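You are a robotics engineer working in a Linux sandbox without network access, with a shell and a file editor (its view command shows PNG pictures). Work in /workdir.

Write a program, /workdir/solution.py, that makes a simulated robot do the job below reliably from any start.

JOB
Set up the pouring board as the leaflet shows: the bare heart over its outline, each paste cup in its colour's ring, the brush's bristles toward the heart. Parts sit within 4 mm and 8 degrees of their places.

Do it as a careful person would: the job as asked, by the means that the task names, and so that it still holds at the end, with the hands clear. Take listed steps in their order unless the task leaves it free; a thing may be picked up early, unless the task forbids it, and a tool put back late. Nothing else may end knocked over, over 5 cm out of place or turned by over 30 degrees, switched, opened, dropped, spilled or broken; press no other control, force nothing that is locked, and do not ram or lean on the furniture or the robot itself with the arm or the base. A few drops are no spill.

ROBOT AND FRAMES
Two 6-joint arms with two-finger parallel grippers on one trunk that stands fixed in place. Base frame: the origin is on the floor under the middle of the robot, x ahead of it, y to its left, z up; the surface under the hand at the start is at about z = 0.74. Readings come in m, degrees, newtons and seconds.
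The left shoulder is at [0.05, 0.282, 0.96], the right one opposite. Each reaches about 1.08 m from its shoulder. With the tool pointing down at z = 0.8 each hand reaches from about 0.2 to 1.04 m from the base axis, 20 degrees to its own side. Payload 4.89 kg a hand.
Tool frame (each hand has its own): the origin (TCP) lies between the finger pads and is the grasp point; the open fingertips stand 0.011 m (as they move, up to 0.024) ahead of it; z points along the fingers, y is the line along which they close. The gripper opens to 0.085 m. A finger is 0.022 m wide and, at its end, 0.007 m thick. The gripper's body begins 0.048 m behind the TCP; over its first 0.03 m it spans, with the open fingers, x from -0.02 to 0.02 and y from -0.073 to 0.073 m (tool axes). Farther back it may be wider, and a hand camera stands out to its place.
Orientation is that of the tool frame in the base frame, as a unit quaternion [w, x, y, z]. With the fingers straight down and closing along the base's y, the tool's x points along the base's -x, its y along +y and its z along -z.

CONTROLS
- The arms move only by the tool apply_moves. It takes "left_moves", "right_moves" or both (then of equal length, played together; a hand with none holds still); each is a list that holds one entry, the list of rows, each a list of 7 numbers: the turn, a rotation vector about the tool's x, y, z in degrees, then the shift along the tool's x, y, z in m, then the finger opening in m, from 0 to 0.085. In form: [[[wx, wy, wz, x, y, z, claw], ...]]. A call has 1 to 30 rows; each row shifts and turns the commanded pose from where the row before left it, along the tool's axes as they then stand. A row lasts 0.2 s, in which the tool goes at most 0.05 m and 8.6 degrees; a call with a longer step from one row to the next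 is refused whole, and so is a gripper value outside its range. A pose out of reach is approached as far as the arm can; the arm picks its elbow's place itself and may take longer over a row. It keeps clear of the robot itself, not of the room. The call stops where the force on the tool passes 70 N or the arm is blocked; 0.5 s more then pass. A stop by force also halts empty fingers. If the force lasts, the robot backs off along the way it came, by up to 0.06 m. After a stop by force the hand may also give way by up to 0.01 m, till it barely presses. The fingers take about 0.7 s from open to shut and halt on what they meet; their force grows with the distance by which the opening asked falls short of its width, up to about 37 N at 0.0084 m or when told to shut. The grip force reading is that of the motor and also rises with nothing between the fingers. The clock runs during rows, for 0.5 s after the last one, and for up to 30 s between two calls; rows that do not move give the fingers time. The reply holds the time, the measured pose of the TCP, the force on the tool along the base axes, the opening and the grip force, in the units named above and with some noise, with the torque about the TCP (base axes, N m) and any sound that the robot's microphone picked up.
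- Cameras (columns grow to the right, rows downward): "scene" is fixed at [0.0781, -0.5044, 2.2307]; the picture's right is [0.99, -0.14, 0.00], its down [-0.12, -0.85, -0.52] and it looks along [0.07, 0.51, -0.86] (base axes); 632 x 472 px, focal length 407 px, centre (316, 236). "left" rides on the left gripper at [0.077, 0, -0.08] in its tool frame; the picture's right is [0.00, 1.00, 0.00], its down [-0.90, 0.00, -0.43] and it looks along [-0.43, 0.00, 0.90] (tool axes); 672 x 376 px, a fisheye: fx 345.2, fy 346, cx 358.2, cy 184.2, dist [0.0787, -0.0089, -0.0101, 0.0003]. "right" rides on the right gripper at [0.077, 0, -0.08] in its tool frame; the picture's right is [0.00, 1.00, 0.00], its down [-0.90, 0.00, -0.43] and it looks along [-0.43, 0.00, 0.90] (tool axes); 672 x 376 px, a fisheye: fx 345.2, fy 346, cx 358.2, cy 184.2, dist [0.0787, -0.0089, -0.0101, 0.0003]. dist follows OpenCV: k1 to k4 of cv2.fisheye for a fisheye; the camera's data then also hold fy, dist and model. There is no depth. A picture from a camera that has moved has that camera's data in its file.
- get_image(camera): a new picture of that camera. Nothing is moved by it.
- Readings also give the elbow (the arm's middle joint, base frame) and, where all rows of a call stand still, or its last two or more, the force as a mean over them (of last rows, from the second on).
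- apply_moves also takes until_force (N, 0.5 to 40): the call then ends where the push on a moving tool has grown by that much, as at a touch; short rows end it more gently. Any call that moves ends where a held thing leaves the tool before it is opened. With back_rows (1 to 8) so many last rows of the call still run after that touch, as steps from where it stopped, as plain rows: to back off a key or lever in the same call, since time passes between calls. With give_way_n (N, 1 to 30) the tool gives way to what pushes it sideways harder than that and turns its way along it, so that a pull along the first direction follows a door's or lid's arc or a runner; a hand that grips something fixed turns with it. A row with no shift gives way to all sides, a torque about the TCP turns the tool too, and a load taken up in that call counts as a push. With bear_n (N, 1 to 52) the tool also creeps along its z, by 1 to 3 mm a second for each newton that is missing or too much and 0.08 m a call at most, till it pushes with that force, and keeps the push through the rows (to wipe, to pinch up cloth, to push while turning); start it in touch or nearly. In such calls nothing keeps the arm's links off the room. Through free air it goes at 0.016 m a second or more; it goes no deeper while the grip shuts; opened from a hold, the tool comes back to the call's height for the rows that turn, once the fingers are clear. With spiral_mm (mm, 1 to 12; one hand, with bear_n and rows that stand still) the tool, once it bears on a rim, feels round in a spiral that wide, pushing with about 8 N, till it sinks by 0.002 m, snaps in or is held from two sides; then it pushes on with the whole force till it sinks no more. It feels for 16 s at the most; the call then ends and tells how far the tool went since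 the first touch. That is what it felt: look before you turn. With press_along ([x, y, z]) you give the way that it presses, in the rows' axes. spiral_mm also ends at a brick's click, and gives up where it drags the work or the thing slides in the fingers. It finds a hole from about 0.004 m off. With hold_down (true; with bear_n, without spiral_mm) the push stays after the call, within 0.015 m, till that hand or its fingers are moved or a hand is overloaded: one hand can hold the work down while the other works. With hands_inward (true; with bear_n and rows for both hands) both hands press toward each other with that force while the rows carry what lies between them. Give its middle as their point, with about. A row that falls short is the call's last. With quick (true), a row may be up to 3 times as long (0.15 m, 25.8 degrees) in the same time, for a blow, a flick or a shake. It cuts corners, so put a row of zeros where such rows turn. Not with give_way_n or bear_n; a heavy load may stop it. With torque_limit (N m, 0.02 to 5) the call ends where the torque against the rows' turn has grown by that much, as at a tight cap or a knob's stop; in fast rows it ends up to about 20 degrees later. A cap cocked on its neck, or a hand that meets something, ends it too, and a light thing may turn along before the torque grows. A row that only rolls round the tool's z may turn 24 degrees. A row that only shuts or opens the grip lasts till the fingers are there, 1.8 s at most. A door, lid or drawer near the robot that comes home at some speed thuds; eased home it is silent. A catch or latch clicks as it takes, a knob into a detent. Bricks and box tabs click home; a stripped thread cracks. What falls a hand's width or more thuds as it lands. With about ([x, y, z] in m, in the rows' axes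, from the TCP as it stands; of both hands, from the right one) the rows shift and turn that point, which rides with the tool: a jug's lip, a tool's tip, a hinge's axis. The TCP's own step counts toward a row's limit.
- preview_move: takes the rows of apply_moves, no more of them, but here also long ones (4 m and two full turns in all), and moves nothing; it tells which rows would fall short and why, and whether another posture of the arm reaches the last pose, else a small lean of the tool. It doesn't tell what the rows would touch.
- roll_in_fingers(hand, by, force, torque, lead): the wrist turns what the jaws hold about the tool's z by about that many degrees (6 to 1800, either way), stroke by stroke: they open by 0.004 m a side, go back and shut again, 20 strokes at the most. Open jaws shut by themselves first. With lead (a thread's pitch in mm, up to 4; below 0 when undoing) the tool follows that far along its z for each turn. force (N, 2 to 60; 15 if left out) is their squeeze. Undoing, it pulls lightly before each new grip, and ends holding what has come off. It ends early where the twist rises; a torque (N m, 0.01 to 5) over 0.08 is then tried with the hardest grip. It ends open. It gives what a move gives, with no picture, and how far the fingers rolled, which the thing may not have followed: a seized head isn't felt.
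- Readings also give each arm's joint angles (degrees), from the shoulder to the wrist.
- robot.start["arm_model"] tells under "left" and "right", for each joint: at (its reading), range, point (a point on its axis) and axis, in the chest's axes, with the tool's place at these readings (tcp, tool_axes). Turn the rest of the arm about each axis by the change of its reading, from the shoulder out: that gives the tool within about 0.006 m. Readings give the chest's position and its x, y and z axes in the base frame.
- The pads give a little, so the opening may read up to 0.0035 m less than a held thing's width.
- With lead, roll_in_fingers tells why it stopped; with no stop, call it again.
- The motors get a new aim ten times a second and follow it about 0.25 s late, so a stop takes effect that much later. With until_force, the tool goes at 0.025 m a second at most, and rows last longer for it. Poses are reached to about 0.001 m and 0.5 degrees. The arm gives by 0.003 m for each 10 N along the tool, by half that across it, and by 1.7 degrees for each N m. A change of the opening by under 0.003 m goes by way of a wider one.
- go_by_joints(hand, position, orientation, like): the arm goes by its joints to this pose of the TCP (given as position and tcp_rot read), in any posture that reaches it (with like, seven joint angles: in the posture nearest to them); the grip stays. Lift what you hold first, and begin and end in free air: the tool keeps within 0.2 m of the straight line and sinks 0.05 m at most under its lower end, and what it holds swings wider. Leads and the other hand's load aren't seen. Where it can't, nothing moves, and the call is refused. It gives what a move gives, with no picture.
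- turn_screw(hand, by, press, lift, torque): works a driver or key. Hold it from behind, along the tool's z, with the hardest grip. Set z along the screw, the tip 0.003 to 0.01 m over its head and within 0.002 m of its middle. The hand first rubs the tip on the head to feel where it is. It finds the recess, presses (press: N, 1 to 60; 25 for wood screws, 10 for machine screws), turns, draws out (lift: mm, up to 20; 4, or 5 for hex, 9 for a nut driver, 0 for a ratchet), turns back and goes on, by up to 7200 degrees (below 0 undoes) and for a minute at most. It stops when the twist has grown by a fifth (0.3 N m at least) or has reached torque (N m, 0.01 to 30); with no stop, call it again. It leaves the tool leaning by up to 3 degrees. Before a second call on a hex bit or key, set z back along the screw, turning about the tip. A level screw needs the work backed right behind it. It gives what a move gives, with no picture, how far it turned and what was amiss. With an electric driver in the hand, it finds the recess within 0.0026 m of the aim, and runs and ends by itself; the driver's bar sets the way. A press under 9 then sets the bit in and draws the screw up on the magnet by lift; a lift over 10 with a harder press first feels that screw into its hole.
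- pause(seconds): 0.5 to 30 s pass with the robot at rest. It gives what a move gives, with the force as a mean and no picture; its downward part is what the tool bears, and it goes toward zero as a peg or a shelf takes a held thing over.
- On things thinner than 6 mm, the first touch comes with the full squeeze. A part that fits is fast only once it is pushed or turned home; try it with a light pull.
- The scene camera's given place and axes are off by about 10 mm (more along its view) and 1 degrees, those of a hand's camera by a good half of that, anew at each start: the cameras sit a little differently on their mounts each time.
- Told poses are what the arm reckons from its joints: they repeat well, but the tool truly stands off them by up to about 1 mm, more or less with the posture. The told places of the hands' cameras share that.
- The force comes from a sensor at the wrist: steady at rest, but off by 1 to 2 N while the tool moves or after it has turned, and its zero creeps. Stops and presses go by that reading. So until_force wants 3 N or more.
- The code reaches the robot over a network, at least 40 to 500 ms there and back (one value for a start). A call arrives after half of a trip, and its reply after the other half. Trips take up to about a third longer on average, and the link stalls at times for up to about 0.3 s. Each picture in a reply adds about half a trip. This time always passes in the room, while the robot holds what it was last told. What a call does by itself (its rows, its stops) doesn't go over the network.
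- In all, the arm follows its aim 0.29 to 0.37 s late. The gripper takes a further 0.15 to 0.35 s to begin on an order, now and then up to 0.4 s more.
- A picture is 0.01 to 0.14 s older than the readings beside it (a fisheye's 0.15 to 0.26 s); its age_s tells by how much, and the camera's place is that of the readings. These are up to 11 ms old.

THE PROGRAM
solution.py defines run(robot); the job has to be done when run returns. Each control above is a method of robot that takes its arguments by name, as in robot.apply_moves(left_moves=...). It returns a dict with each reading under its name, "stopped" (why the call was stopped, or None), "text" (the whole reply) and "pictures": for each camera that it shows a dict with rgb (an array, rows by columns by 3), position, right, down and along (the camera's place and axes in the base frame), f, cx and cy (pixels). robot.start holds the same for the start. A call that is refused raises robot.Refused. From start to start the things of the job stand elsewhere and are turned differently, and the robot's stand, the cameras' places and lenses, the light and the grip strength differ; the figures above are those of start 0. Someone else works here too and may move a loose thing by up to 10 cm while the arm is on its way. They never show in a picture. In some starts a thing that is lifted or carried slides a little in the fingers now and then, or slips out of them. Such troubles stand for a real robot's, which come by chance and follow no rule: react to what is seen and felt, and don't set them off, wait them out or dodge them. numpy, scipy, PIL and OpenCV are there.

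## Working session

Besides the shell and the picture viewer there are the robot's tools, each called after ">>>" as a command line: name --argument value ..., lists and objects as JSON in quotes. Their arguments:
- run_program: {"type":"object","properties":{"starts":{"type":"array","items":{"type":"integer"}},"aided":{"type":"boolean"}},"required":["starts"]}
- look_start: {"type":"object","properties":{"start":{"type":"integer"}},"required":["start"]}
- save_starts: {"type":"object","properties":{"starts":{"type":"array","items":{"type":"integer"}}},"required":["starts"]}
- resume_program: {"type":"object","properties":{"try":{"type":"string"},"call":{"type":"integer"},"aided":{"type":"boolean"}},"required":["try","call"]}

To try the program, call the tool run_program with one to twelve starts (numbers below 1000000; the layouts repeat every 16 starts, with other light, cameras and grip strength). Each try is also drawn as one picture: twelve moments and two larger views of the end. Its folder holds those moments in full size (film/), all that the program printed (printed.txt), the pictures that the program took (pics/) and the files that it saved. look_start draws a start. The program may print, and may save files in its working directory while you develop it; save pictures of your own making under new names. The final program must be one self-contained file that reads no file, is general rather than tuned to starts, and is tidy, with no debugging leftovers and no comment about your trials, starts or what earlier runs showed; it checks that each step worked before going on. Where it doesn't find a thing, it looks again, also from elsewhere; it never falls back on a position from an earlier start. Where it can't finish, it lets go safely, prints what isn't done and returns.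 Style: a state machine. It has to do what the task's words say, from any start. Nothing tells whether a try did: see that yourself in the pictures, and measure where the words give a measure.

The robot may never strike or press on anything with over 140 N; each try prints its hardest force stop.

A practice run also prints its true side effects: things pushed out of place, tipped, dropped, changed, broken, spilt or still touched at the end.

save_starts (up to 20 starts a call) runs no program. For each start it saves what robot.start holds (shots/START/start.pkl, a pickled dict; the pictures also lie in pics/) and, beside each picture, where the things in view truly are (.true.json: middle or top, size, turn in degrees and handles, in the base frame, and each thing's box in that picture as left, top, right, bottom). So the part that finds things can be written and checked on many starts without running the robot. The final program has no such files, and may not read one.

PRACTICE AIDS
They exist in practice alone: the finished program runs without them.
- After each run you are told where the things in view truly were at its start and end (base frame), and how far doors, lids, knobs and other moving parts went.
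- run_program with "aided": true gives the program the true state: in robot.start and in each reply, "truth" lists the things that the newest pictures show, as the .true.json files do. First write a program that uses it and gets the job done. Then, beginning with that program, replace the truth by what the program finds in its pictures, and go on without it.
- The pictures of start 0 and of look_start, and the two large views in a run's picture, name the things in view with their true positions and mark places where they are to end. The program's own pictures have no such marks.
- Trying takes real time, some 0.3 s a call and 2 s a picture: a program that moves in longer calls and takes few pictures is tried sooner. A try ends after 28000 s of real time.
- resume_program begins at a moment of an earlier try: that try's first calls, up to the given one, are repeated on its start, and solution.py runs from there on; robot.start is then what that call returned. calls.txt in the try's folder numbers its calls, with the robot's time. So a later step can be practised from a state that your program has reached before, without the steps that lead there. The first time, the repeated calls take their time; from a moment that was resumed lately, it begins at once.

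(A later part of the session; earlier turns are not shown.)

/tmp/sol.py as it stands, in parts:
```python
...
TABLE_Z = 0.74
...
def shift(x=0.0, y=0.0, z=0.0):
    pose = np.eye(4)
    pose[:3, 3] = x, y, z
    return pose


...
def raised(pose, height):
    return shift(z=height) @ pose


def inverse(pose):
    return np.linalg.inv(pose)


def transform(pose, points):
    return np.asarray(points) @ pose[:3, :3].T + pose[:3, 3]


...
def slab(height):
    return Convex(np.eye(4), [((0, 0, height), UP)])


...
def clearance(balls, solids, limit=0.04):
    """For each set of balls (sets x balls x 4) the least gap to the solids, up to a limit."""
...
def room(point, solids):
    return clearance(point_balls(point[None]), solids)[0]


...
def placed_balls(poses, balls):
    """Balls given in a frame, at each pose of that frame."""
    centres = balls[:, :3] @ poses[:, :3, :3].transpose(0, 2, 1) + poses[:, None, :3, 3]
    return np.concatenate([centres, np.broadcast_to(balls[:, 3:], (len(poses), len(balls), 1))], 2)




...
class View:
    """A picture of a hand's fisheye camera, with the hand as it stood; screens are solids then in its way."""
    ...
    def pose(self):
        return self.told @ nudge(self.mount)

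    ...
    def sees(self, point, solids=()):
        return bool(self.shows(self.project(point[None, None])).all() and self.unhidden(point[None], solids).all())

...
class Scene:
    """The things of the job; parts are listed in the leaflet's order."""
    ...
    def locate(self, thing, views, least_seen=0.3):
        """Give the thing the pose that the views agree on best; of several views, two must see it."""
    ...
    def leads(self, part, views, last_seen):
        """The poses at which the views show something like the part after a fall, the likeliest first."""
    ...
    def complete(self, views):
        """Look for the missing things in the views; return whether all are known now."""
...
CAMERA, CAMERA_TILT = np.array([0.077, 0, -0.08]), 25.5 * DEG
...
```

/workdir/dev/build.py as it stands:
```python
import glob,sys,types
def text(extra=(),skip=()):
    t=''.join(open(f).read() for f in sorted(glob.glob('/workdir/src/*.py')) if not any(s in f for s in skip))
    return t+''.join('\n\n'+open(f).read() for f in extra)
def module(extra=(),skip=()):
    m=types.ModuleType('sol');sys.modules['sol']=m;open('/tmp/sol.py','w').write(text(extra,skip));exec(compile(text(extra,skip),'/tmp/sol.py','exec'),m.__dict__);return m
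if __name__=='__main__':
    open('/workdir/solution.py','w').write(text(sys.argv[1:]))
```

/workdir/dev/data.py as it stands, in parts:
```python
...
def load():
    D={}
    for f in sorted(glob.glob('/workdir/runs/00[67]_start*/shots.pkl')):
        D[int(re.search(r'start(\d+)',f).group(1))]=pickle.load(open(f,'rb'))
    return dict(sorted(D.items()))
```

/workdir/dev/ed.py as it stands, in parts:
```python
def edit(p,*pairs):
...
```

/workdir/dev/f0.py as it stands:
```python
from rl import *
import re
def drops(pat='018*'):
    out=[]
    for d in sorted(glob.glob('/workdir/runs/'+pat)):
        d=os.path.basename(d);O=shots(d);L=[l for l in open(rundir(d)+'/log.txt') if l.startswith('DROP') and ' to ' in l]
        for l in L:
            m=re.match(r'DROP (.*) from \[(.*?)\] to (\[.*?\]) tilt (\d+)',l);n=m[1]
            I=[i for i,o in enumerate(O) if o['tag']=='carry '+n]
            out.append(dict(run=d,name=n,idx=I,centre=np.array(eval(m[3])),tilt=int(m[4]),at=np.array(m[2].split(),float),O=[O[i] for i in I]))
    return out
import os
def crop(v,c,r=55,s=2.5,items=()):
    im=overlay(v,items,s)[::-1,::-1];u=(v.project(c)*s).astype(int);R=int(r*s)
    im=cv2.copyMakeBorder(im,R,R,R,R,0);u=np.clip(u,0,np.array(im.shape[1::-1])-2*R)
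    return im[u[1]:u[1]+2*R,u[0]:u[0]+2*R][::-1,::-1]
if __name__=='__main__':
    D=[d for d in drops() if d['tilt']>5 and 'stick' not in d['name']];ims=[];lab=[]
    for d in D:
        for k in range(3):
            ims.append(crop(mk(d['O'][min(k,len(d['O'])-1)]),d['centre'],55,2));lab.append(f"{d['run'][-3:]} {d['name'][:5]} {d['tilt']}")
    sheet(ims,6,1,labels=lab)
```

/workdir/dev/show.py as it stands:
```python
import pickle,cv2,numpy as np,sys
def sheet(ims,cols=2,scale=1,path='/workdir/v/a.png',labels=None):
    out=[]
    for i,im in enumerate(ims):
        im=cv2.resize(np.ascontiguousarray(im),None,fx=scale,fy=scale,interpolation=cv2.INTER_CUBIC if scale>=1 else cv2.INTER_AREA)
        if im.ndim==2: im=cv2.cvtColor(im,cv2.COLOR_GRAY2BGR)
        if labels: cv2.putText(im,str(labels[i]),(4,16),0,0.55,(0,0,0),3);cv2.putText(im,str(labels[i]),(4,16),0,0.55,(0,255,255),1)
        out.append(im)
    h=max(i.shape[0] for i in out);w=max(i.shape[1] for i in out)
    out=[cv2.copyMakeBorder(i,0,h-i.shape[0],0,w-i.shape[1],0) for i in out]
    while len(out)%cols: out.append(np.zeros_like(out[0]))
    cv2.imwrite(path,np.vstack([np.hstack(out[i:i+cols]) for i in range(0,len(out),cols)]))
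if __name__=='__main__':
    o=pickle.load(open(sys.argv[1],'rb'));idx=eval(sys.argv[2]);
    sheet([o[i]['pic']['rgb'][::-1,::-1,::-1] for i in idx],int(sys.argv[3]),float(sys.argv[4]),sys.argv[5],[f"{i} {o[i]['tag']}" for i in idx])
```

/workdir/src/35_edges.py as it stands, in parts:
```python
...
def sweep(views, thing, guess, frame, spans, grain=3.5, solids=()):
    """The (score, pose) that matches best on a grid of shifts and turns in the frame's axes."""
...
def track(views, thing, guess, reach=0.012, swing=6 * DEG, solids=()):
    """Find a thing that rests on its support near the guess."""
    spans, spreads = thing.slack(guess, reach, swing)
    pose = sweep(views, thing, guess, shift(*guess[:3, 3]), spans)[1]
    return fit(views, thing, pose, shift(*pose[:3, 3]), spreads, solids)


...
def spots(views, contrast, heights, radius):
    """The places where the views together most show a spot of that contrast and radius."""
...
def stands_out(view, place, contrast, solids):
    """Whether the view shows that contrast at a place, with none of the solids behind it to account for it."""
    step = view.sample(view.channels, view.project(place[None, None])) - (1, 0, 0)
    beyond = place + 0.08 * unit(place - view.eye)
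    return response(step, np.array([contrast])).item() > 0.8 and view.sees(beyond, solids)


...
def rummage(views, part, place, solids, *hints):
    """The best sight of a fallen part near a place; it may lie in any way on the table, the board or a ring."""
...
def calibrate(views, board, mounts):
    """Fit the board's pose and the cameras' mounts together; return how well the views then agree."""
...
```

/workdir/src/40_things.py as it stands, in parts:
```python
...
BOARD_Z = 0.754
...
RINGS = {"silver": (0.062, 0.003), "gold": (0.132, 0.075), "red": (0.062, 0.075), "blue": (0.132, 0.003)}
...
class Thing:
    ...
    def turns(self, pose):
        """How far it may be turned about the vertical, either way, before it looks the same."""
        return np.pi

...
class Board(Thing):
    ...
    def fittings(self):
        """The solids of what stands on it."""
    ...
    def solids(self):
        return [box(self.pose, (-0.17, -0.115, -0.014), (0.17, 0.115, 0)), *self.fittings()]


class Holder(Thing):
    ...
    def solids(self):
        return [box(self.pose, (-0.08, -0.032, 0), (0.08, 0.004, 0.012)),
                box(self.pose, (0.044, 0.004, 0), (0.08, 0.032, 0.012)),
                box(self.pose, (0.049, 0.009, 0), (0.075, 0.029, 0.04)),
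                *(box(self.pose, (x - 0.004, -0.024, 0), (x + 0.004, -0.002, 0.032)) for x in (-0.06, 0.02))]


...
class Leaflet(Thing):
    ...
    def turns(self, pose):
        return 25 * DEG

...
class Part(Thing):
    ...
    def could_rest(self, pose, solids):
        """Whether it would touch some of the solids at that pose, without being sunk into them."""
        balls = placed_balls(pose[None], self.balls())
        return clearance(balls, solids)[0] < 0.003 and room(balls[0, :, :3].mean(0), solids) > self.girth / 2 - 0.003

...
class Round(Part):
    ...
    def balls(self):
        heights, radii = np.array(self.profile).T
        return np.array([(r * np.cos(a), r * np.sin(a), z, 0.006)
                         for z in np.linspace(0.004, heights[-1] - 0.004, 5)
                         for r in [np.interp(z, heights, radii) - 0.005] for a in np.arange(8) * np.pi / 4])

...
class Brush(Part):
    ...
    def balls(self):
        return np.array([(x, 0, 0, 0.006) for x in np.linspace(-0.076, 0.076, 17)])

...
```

View /workdir/runs/032_start159/film.png

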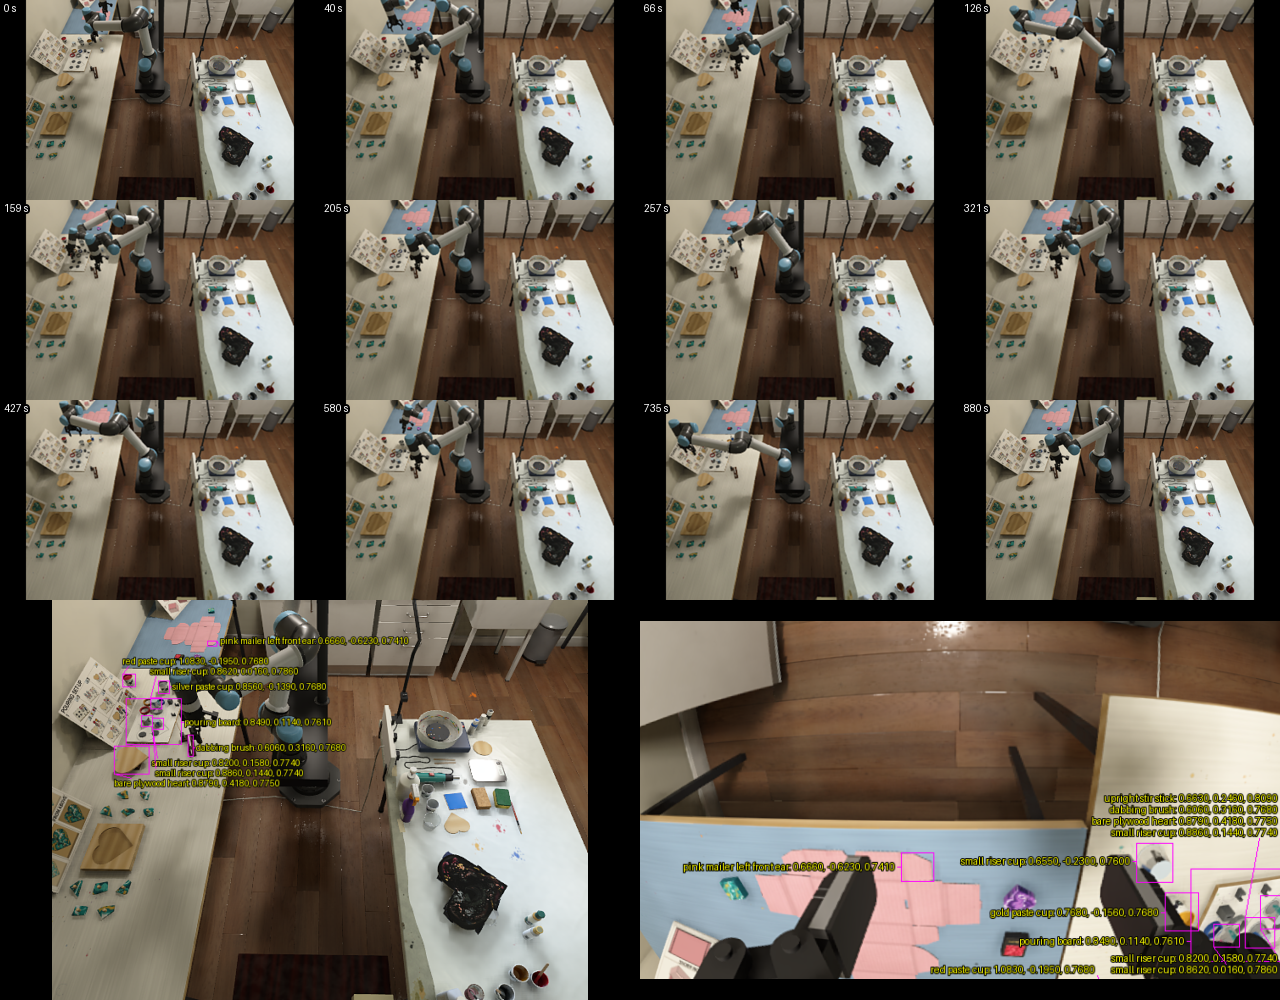

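```bash
cd /workdir; sed -n '/^class Round/,/^class Brush/p' src/40_things.py; sed -n '/^class Board/,/^class Holder/p' src/40_things.py | grep -n -A8 "def fittings\|def carries"; cd dev; cat > i0.py <<'E'
import json,glob,cv2,numpy as np
from show import sheet
c=np.array([0.862,0.016,0.786]);out=[]
for f in sorted(glob.glob('../runs/032_start159/pics/*t.json')):
    n=int(f.split('/')[-1][:3])
    if n<150: continue
    j=json.load(open(f));R=np.array([j['right'],j['down'],j['along']]);l=R@(c-j['position']);r=np.hypot(*l[:2]);a=np.arctan2(r,l[2])
    u=l[:2]/r*a*j['f']+(j['cx'],j['cy'])
    if 60<u[0]<610 and 60<u[1]<316: out.append((np.linalg.norm(l),n,f,u.astype(int)))
print([(n,round(d,2)) for d,n,f,u in out])
out.sort();sheet([cv2.resize(cv2.imread(f[:-4]+'png')[u[1]-60:u[1]+60,u[0]-60:u[0]+60][::-1,::-1],None,fx=2.4,fy=2.4,interpolation=2) for d,n,f,u in out[:4]],4,1,labels=[str(o[1]) for o in out[:4]])
E
python i0.py
```

```text
class Round(Part):
    """A turned shape of (height, radius) points; the frame lies in its foot."""
    symmetries = [turn(z=spin * DEG) for spin in range(0, 360, 15)]
    size, grain, wobble = 0.03, 2.5, (12 * DEG, 12 * DEG, 12 * DEG)

    def __init__(self, name):
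        super().__init__(name)
        (_, foot), (height, top) = self.profile[:2]
        tilt = np.arctan2(height, top - foot)
        self.lying = shift(z=TABLE_Z + foot * np.sin(tilt)) @ turn(y=tilt)
        self.middle = shift(z=0.55 * self.grip_height)
        self.tumbles = [turn(y=angle) for angle in (0, 20 * DEG, *(tilt + np.array([-36, -18, 0, 20]) * DEG))]
        self.tumbles += [turn(y=np.pi)] * (len(self.profile) == 2)

    def restings(self, on_board):
        return [shift(z=BOARD_Z if on_board else TABLE_Z)]

    def turns(self, pose):
        return 0 if abs(pose[2, 2]) > 0.99 else np.pi

    def sits(self, pose, goal):
        return apart(pose, goal) < 0.003 and abs(pose[2, 3] - goal[2, 3]) < 0.003

    def solids(self):
        return [Cone(self.pose, 0, 0, (low[0], high[0]), (low[1], high[1]))
                for low, high in zip(self.profile, self.profile[1:])]

    def balls(self):
        heights, radii = np.array(self.profile).T
        return np.array([(r * np.cos(a), r * np.sin(a), z, 0.006)
                         for z in np.linspace(0.004, heights[-1] - 0.004, 5)
                         for r in [np.interp(z, heights, radii) - 0.005] for a in np.arange(8) * np.pi / 4])

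    def grips(self):
        return [Grip(pointing((0, 0, self.grip_height), 0, lean), self.width, abs(lean) * (1.0 if lean > 0 else 1.1))
                for lean in LEANS]

    def fallen_grips(self):
        """Grips with the fingertips just past the axis, from all sides, to turn it over by stages."""
        grips = []
        for height, lean, side in product((0.6, 0.95), (36, 48, 60, 90, 120, 132, 144), (1, -1)):
            height *= self.grip_height
            radius = np.interp(height + np.array([-0.012, 0.012]), *zip(*self.profile)).max()
            pose = pointing((0, 0, height), 0, side * lean * DEG) @ shift(z=0.42 * radius - fingertip(2 * radius))
            grips.append(Grip(pose, 2 * radius, 20 * abs(height - self.middle[2, 3])))
        return grips


class Riser(Round):
    profile = [(0, 0.026), (0.04, 0.0195)]
    seats, socket = [shift(*disc) for disc in DISCS], 0.004
    grip_height, width, margins = 0.038, 0.046, (0.029, 0.016)
    mark = ((0, 0, 0.04), 0.0195, PALE_BLUE)

    def edges(self, eye):
        """Its closed end shows only from above; from elsewhere its mouth shows best."""
        wall = silhouette(circle(0, 0, 0.0257), (0, 0.04), eye, CLEAR, -0.0065)
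        if eye[2] > 0.04 + 0.3 * np.hypot(*eye[:2]):
            return np.vstack([wall, silhouette(circle(0, 0, 0.0193), (0.0395, 0.04), eye, PALE_BLUE)])
        return np.vstack([wall[wall[:, 2] > 0], wire(circle(0, 0, 0.0256, 28), 0.0007, 0.001, eye, (*FAINT[:4], 0.6))])

    def top(self):
        return transform(self.pose, circle(0, 0, 0.0195)[0] + 0.04 * UP)


class PasteCup(Round):
    profile = [(0, 0.019), (0.057, 0.0275)]
    socket, near, lookalikes = 0.012, 0.3, 8
    grip_height, width, margins = 0.052, 0.055, (0.025, 0.012)

    def __init__(self, colour):
        super().__init__(f"{colour} paste cup")
        self.seats = [shift(*RINGS[colour])]
        self.mark = ((0, 0, 0.055), 0.026, COLOURS[colour])

    def edges(self, eye):
        """From above the rim tells most of where it is, and from the side or below the wall."""
        contrast, steep = self.mark[2], eye[2] > 0.057 + 0.3 * np.hypot(*eye[:2])
        wall = silhouette(circle(0, 0, 0.0188), (0, 0.054), eye, FAINT if steep else CLEAR, 0.0075)
        radius, height = (0.0263, 0.0562) if contrast is SILVER else (0.0282, 0.0556)
        if eye[2] > 0.057:
            rim = silhouette(circle(0, 0, radius, 48), (height, 0.057), eye, contrast)
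        else:
            rim = shaft([((0.0548, 0.057), (0.0268, 0.028), (DARK[0], *contrast[1:]))], eye, 32)
        return np.vstack([wall[wall[:, 2] < 0.05], rim])


class Dropper(Round):
    profile = [(0, 0.0165), (0.055, 0.0165), (0.066, 0.0105), (0.078, 0.0105), (0.098, 0.003)]
    seats, socket, hover = [shift(*RINGS["blue"])], 0.012, 0.09
    grip_height, width, margins = 0.054, 0.033, (0.027, 0.012)
    mark, lookalikes, stray = ((0, 0, 0.03), 0.016, BLUE), 8, 1.3

    def edges(self, eye):
        """The label's upper edge counts most, as the blue ring may lie against the rest of it."""
        label = shaft([((0.0146, 0.049), (0.0163, 0.0163), DEEP_BLUE)], eye, 48)
        lower = label[:, 2] < 0.0485
        label[lower, 6:] = BLUE
        label[lower, 10] = np.where(label[lower, 2] < 0.015, 0.3, 0.5)
        return np.vstack([label, silhouette(circle(0, 0, 0.0105, 16), (0.066, 0.078), eye, FAINT)])


class Brush(Part):
18:    def carries(self, pose):
19-        return self.pose is not None and (abs(inverse(self.pose) @ pose)[:2, 3] < (0.17, 0.115)).all()
20-
21:    def fittings(self):
22-        """The solids of what stands on it."""
23-        x, y = STICK_PLACE
24-        solids = [box(self.pose, (x - 0.013, y - 0.01, 0), (x + 0.013, y + 0.01, 0.028))]
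25-        solids += [box(self.pose, (x - 0.004, -0.109, 0), (x + 0.004, -0.087, 0.02)) for x in (0.03, 0.11)]
26-        solids += [Cone(self.pose, *RINGS[colour], (0, 0.012), [0.022 if colour == "blue" else 0.028] * 2)
27-                   for colour in RINGS]
28-        return solids + [Cone(self.pose, *disc, (-0.01, 0.003), (0.02, 0.02)) for disc in DISCS]
29-
[(177, np.float64(0.4)), (190, np.float64(0.29)), (193, np.float64(0.31)), (209, np.float64(0.27)), (211, np.float64(0.28)), (222, np.float64(0.54)), (241, np.float64(0.33)), (246, np.float64(0.31)), (259, np.float64(0.36)), (294, np.float64(0.28)), (296, np.float64(0.27)), (298, np.float64(0.26)), (304, np.float64(0.27)), (306, np.float64(0.28)), (311, np.float64(0.28)), (313, np.float64(0.28))]
```

View /workdir/v/a.png

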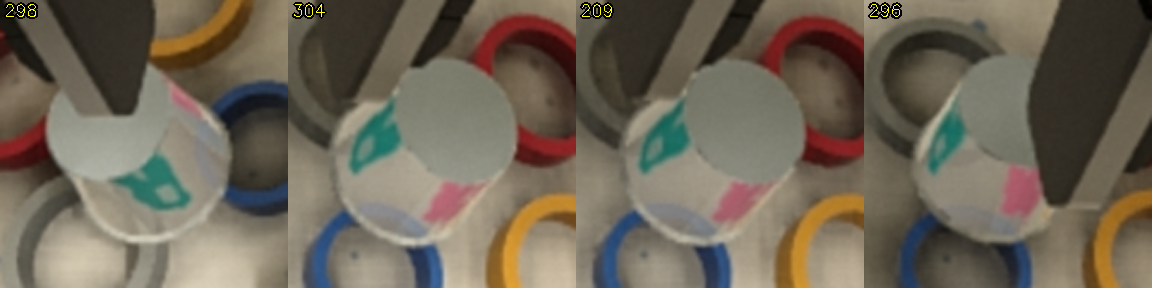

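```bash
cd /workdir/dev; cat ../runs/032_start159/pics/209_right.json | tr -d ' \n' | cut -c1-420; echo; cat > i1.py <<'E'
from f0 import *
import json
def replay(run):
    hands={n:FH(n) for n in('left','right')};V={}
    for f in sorted(glob.glob(f'/workdir/runs/{run}/pics/*t.json')):
        n=int(f.split('/')[-1][:3]);side=f.split('_')[-1][:-5]
        if not n: continue
        j=json.load(open(f));j['rgb']=cv2.imread(f[:-4]+'png')[...,::-1].copy();h=hands[side]
        T=shift(*j['position']);T[:3,:3]=np.array([j['right'],j['down'],j['along']]).T
        C=shift(0.077,0,-0.08);s,c=np.sin(CAMERA_TILT),np.cos(CAMERA_TILT);C[:3,:3]=np.array([(0,1,0),(-c,0,-s),(-s,0,c)]).T
        h.pose,h.gap=T@inverse(C),0.085;v=View(j,h);v.rgb=j['rgb'];v.side=side;v.n=n;V[n]=v
    first=list(V.values())[:16];sc=Scene()
    for th,v in product((sc.board,sc.leaflet),first[:6][::-1]):
        if th.pose is None: sc.locate(th,[v],0.5)
    print(calibrate(first,sc.board,[hands['right'].mount,hands['left'].mount]));sc.locate(sc.leaflet,first);print(sc.complete(first))
    return sc,V
if __name__=='__main__':
    sc,V=replay('032_start159');print(list(V))
    for r in sc.risers: print(r.name,r.pose[:3,3])
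    sc.risers[0].pose=shift(.820,.158,BOARD_Z);sc.risers[2].pose=shift(.886,.144,BOARD_Z);p=sc.risers[1];p.pose=None
    W=[v for n,v in V.items() if 188<=n<=193];true=shift(.862,.016,.766);solids=sc.solids(p)
    print('rest',p.could_rest(true,[slab(TABLE_Z),*solids]),clearance(placed_balls(true[None],p.balls()),solids))
    for v in V.values():
        if v.n>180 and v.sees(true[:3,3]):
            x=track([v],p,true,0.006,solids=solids);print(v.n,f'{x.support:.2f} {x.seen:.2f}',((x.pose-true)[:3,3]*1000).round(1),end=' | ')
    print()
    for W in ([v for n,v in V.items() if 183<=n<=193],[v for n,v in V.items() if 183<=n<=288]):
        print([v.n for v in W]);print([g[:3,3] for g in sc.leads(p,W,true)])
        contrast=(*p.mark[2][:3],2.5);known=sc.solids(p,sc.board)+sc.board.fittings()
        for pl in spots(W,contrast,TABLE_Z+p.girth+np.arange(4)*0.014,0.012):
            if np.linalg.norm(pl[:2]-true[:2,3])<0.06: print('spot',pl,room(pl,solids),[int(stands_out(v,pl,contrast,known)) for v in W if v.sees(pl,solids)])
    for ns in ((200,202,204),(207,209,211),(294,296,298),(302,304,306),(309,311,313)):
        x=rummage([V[n] for n in ns],p,(true@p.middle)[:3,3],solids);print(ns,x.pose[:3,3],x.pose[2,2],x.support,x.least,x.seen)
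E
python i1.py
```

```text
{"position":[0.7465,-0.0801,1.0084],"right":[-0.9999,-0.0152,0.002],"down":[-0.0141,0.965,0.2621],"along":[-0.006,0.262,-0.9651],"f":345.2,"cx":358.2,"cy":184.2,"fy":346.0,"dist":[0.0787,-0.0089,-0.0101,0.0003],"model":"fisheye","age_s":0.191}

0.8871489661394952
True
[2, 5, 9, 11, 14, 16, 21, 25, 27, 31, 35, 43, 46, 49, 52, 55, 65, 68, 70, 84, 87, 95, 101, 106, 109, 111, 117, 125, 129, 133, 135, 141, 149, 157, 161, 163, 175, 177, 180, 188, 190, 193, 200, 202, 204, 207, 209, 211, 215, 220, 222, 228, 233, 235, 241, 246, 248, 254, 259, 261, 267, 272, 274, 280, 285, 288, 294, 296, 298, 302, 304, 306, 309, 311, 313]
riser cup 1 [ 0.958 -0.144  0.74 ]
riser cup 2 [ 0.913 -0.23   0.74 ]
riser cup 3 [ 0.6   -0.044  0.74 ]
riser cup 4 [ 0.655 -0.23   0.74 ]
rest True [-0.002]
188 0.87 0.58 [0.6 0.4 0. ] | 190 0.89 1.00 [0.1 0.3 0. ] | 207 0.85 1.00 [0.5 0.5 0. ] | 209 0.87 0.72 [ 0.2 -0.2  0. ] | 211 0.93 0.59 [ 0.8 -0.5  0. ] | 215 0.99 0.22 [-0.3 -0.5  0. ] | 220 0.79 0.24 [0.1 0.6 0. ] | 222 0.95 1.00 [-0.2  0.9  0. ] | 241 0.92 1.00 [-0.5 -1.   0. ] | 246 0.88 1.00 [0.5 0.5 0. ] | 259 0.87 1.00 [0.7 0.4 0. ] | 267 0.96 0.78 [-1.4 -1.   0. ] | 280 0.85 0.63 [ 0.1 -0.6  0. ] | 285 0.78 0.68 [0.6 0.5 0. ] | 294 0.95 1.00 [0.4 0.2 0. ] | 296 0.84 0.69 [0.1 0.2 0. ] | 298 0.93 0.73 [0.4 0.1 0. ] | 302 0.84 1.00 [0.8 0.2 0. ] | 304 0.88 0.72 [ 0.3 -0.4  0. ] | 306 0.92 0.59 [ 0.7 -0.4  0. ] | 309 0.90 0.88 [0.7 0.2 0. ] | 
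[188, 190, 193]
[]
spot [ 0.89  -0.016  0.804] 0.03859098073956393 [0]
spot [ 0.906 -0.02   0.79 ] 0.024311093250255933 [0]
spot [ 0.854 -0.036  0.762] -0.003688906749744087 [0, 0, 0]
spot [ 0.846 -0.024  0.776] 0.010311093250255922 [0, 0, 0]
spot [0.894 0.056 0.762] 0.001711426019166417 [0, 0]
spot [0.882 0.06  0.776] 0.010974275544672493 [0]
spot [0.858 0.068 0.804] 0.038311093250255945 [0]
spot [0.87  0.064 0.79 ] 0.024311093250255933 [0]
spot [0.838 0.04  0.762] -0.003688906749744087 [0, 0, 0]
[188, 190, 193, 200, 202, 204, 207, 209, 211, 215, 220, 222, 228, 233, 235, 241, 246, 248, 254, 259, 261, 267, 272, 274, 280, 285, 288]
[array([ 0.775, -0.14 ,  0.774]), array([ 0.729, -0.031,  0.774]), array([ 0.89 , -0.047,  0.793])]
spot [ 0.85  -0.036  0.762] -0.003688906749744087 [0, 0, 0, 0, 0, 0, 0, 0, 0, 0, 0, 0, 0, 0, 0]
spot [ 0.834 -0.008  0.762] -0.0026302840038350435 [0, 0, 0, 0, 0, 0, 0, 0, 0, 0, 0, 0, 0, 0, 0]
spot [ 0.898 -0.008  0.804] 0.038311093250255945 [0, 0, 0, 0, 0, 1, 0, 0, 1, 0, 0]
spot [0.838 0.012 0.804] 0.03975632741962197 [0, 1, 0, 1, 0, 1, 0, 0, 1, 1, 0, 1, 1, 0]
spot [0.838 0.04  0.762] -0.003688906749744087 [0, 0, 0, 0, 0, 0, 0, 0, 0, 0, 0, 0, 0, 0, 0, 0, 0]
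(200, 202, 204) [0.862 0.016 0.752] 1.0 0.0 0.0 1.54320987654321e-08
(207, 209, 211) [ 0.873 -0.024  0.769] -0.19552890591022842 0.4693276794627269 0.45867544563015555 0.7042801750972764
(294, 296, 298) [ 0.846 -0.019  0.76 ] -0.16346736036672438 0.4945014966818827 0.4703453150910428 0.6984127182539684
(302, 304, 306) [ 0.832 -0.002  0.773] 0.3686464094404963 0.48201392454404174 0.41568700334046516 0.8793774513618677
(309, 311, 313) [ 0.843 -0.018  0.762] 0.10497299873800249 0.5371887844536533 0.4226811703349323 0.6944444642857143
```

```bash
cd /workdir; grep -n "^RINGS\|^BOARD_Z\|^TABLE_Z\|BOARD_Z =" src/*.py; python - <<'E'
import sys
sys.path.insert(0,'dev'); from ed import edit
edit('40_things.py',('''        return [shift(z=BOARD_Z if on_board else TABLE_Z)]
''','''        """On the board it may also have come to stand across the tops of the rings."""
        return [shift(z=z) for z in ((BOARD_Z, BOARD_Z + RING_HEIGHT) if on_board else (TABLE_Z,))]
'''),('*RINGS[colour], (0, 0.012),','*RINGS[colour], (0, RING_HEIGHT),'),
('socket, near, lookalikes = 0.012,','socket, near, lookalikes = RING_HEIGHT,'),
('[shift(*RINGS["blue"])], 0.012, 0.09','[shift(*RINGS["blue"])], RING_HEIGHT, 0.09'))
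E
sed -n 1,15p src/40_things.py; cat dev/drop2.py
```

```text
src/00_head.py:23:TABLE_Z = 0.74
src/40_things.py:7:BOARD_Z = 0.754
src/40_things.py:9:RINGS = {"silver": (0.062, 0.003), "gold": (0.132, 0.075), "red": (0.062, 0.075), "blue": (0.132, 0.003)}


# ---------------------------------------------------------------------------------------------
# The things of the job
# ---------------------------------------------------------------------------------------------

BOARD_Z = 0.754
DISCS = [(-0.106, -0.030), (-0.044, -0.030), (-0.119, 0.037), (-0.031, 0.037)]
RINGS = {"silver": (0.062, 0.003), "gold": (0.132, 0.075), "red": (0.062, 0.075), "blue": (0.132, 0.003)}
COLOURS = {"silver": SILVER, "gold": GOLD, "red": RED, "blue": BLUE}
HEART_PLACE, BRUSH_PLACE, STICK_PLACE = (-0.075, -0.013), (0.070, -0.098), (0.132, -0.055)
LEANS = np.array([0, 15, -15, 30, -30, 42, -42, 54, -54, 60]) * DEG
FINGER_HALF, GRAZE = 0.011, 0.006


_rng=np.random.default_rng(int(_t.time()))
_dropped=set();_carry0=Job.carry
def _key(part): return {'riser':'riser','heart':'plywood','brush':'dabbing','stir':'stir','dropper':'dropper'}.get(part.name.split()[0],part.name)
def _carry(self):
    m=self.move;hand,part=m.hand,m.part
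    if part in _dropped or part is self.scene.heart or _rng.uniform()>DROP.get(type(part).__name__,0): 
        _dropped.add(part);return _carry0(self)
    _dropped.add(part)
    legs=self.way_to(hand,raised(m.leave.grasp,part.lift))
    hand.go(legs[0][0],0.8)
    P=between(hand.pose,legs[1][0],0.024,4.2*DEG,legs[1][1],eased=True)[:28];n=max(3,int(len(P)*_rng.uniform(0.3,0.8)))
    rows=[]
    for k,(a,b) in enumerate(zip([hand.pose,*P],P[:n+2])):
        c=inverse(a)@b;rows.append([float(v) for v in (*rotvec(c)/DEG,*c[:3,3],hand.opening if k<n-1 else min(OPEN,m.grip.width+0.02))])
    hand.read(self.robot.apply_moves(**{hand.side+'_moves':[rows]}))
    keep=hand.opening;hand.opening=rows[-1][-1];hand.go(raised(hand.pose,0.03));hand.grip(keep)
    _log('DROP',part.name,'from',(hand.pose@inverse(m.grip.pose))[:3,3])
    return _carry0(self)
Job.carry=_carry
def _skip(f):
    def g(self):
        s=f(self)
        if s is State.FINISH and self.scene.mapped:
            for p in self.scene.parts:
                if p.pose is None: p.pose=shift(z=0.3);p.seat=np.eye(4);_log('SKIP lost',p.name);return State.PLAN
            if self.scene.next_choices(): p=self.scene.next_choices()[0][0];p.seat=np.eye(4);_log('SKIP stuck',p.name);return State.PLAN
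        return s
    return g
Job.plan=_skip(Job.plan);Job.search=_skip(Job.search)
_judge=Scene.judge
Scene.judge=lambda s,p,v,seat: True if p.seat is not None and not any(p.seat is x for x in p.seats) else _judge(s,p,v,seat)
DROP=dict(Riser=0.7,PasteCup=0.4,Dropper=0.3,Brush=0.7,Stick=1)
```

```bash
cd /workdir; sed -i 's/^BOARD_Z = 0.754$/BOARD_Z, RING_HEIGHT = 0.754, 0.012/' src/40_things.py; python dev/build.py; cd dev; cat > i2.py <<'E'
from i1 import *
sc,V=replay('032_start159')
sc.risers[0].pose=shift(.820,.158,BOARD_Z);sc.risers[2].pose=shift(.886,.144,BOARD_Z);p=sc.risers[1];true=shift(.862,.016,.766)
for hi in (190,193,222):
    p.pose=None;W=[v for n,v in V.items() if 183<=n<=hi];t0=time.process_time();sc.locate(p,W);print(hi,len(W),None if p.pose is None else p.pose[:3,3],round(time.process_time()-t0,1))
solids=sc.solids(p);place=(true@p.middle)[:3,3];W=[V[n] for n in (207,209,211)];span=0.008+p.girth
for tumble in p.tumbles:
    pose = shift(*place) @ tumble @ inverse(p.middle)
    pose = raised(pose, TABLE_Z + 0.016 - transform(pose, p.balls()[:, :3])[:, 2].min())
    s,P=sweep(W,p,pose,shift(*place),(span,span,0.013,0,0,p.turns(pose)),4);print(round(P[2,2],2),pose[2,3].round(3),round(s,2),P[:3,3])
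print(sweep(W,p,true,true,(0,)*6,4)[0])
E
python i2.py
```

```text
0.8871489661394952
True
190 2 [0.862 0.016 0.766] 1.0
193 3 [0.862 0.016 0.766] 1.1
222 12 [0.862 0.016 0.766] 1.9
1.0 0.752 0.72 [0.866 0.016 0.763]
0.94 0.759 0.72 [ 0.885 -0.008  0.756]
0.45 0.772 0.83 [ 0.882 -0.027  0.776]
0.15 0.776 0.8 [0.831 0.    0.776]
-0.16 0.777 0.82 [ 0.871 -0.024  0.77 ]
-0.49 0.787 0.8 [ 0.866 -0.022  0.777]
-1.0 0.792 0.79 [ 0.852 -0.014  0.785]
0.7158707006600288
```

```bash
cd /workdir; sed -e 's/_rng.uniform(0.3,0.8)/_rng.uniform(0.55,0.85)/' -e 's/^DROP=.*/DROP=dict(Riser=0.9,PasteCup=0.4,Dropper=0.3,Brush=0.2,Stick=0)/' dev/drop2.py > dev/drop3.py; python dev/build.py dev/spy.py dev/drop3.py; tail -1 solution.py
```

```text
DROP=dict(Riser=0.9,PasteCup=0.4,Dropper=0.3,Brush=0.2,Stick=0)
```

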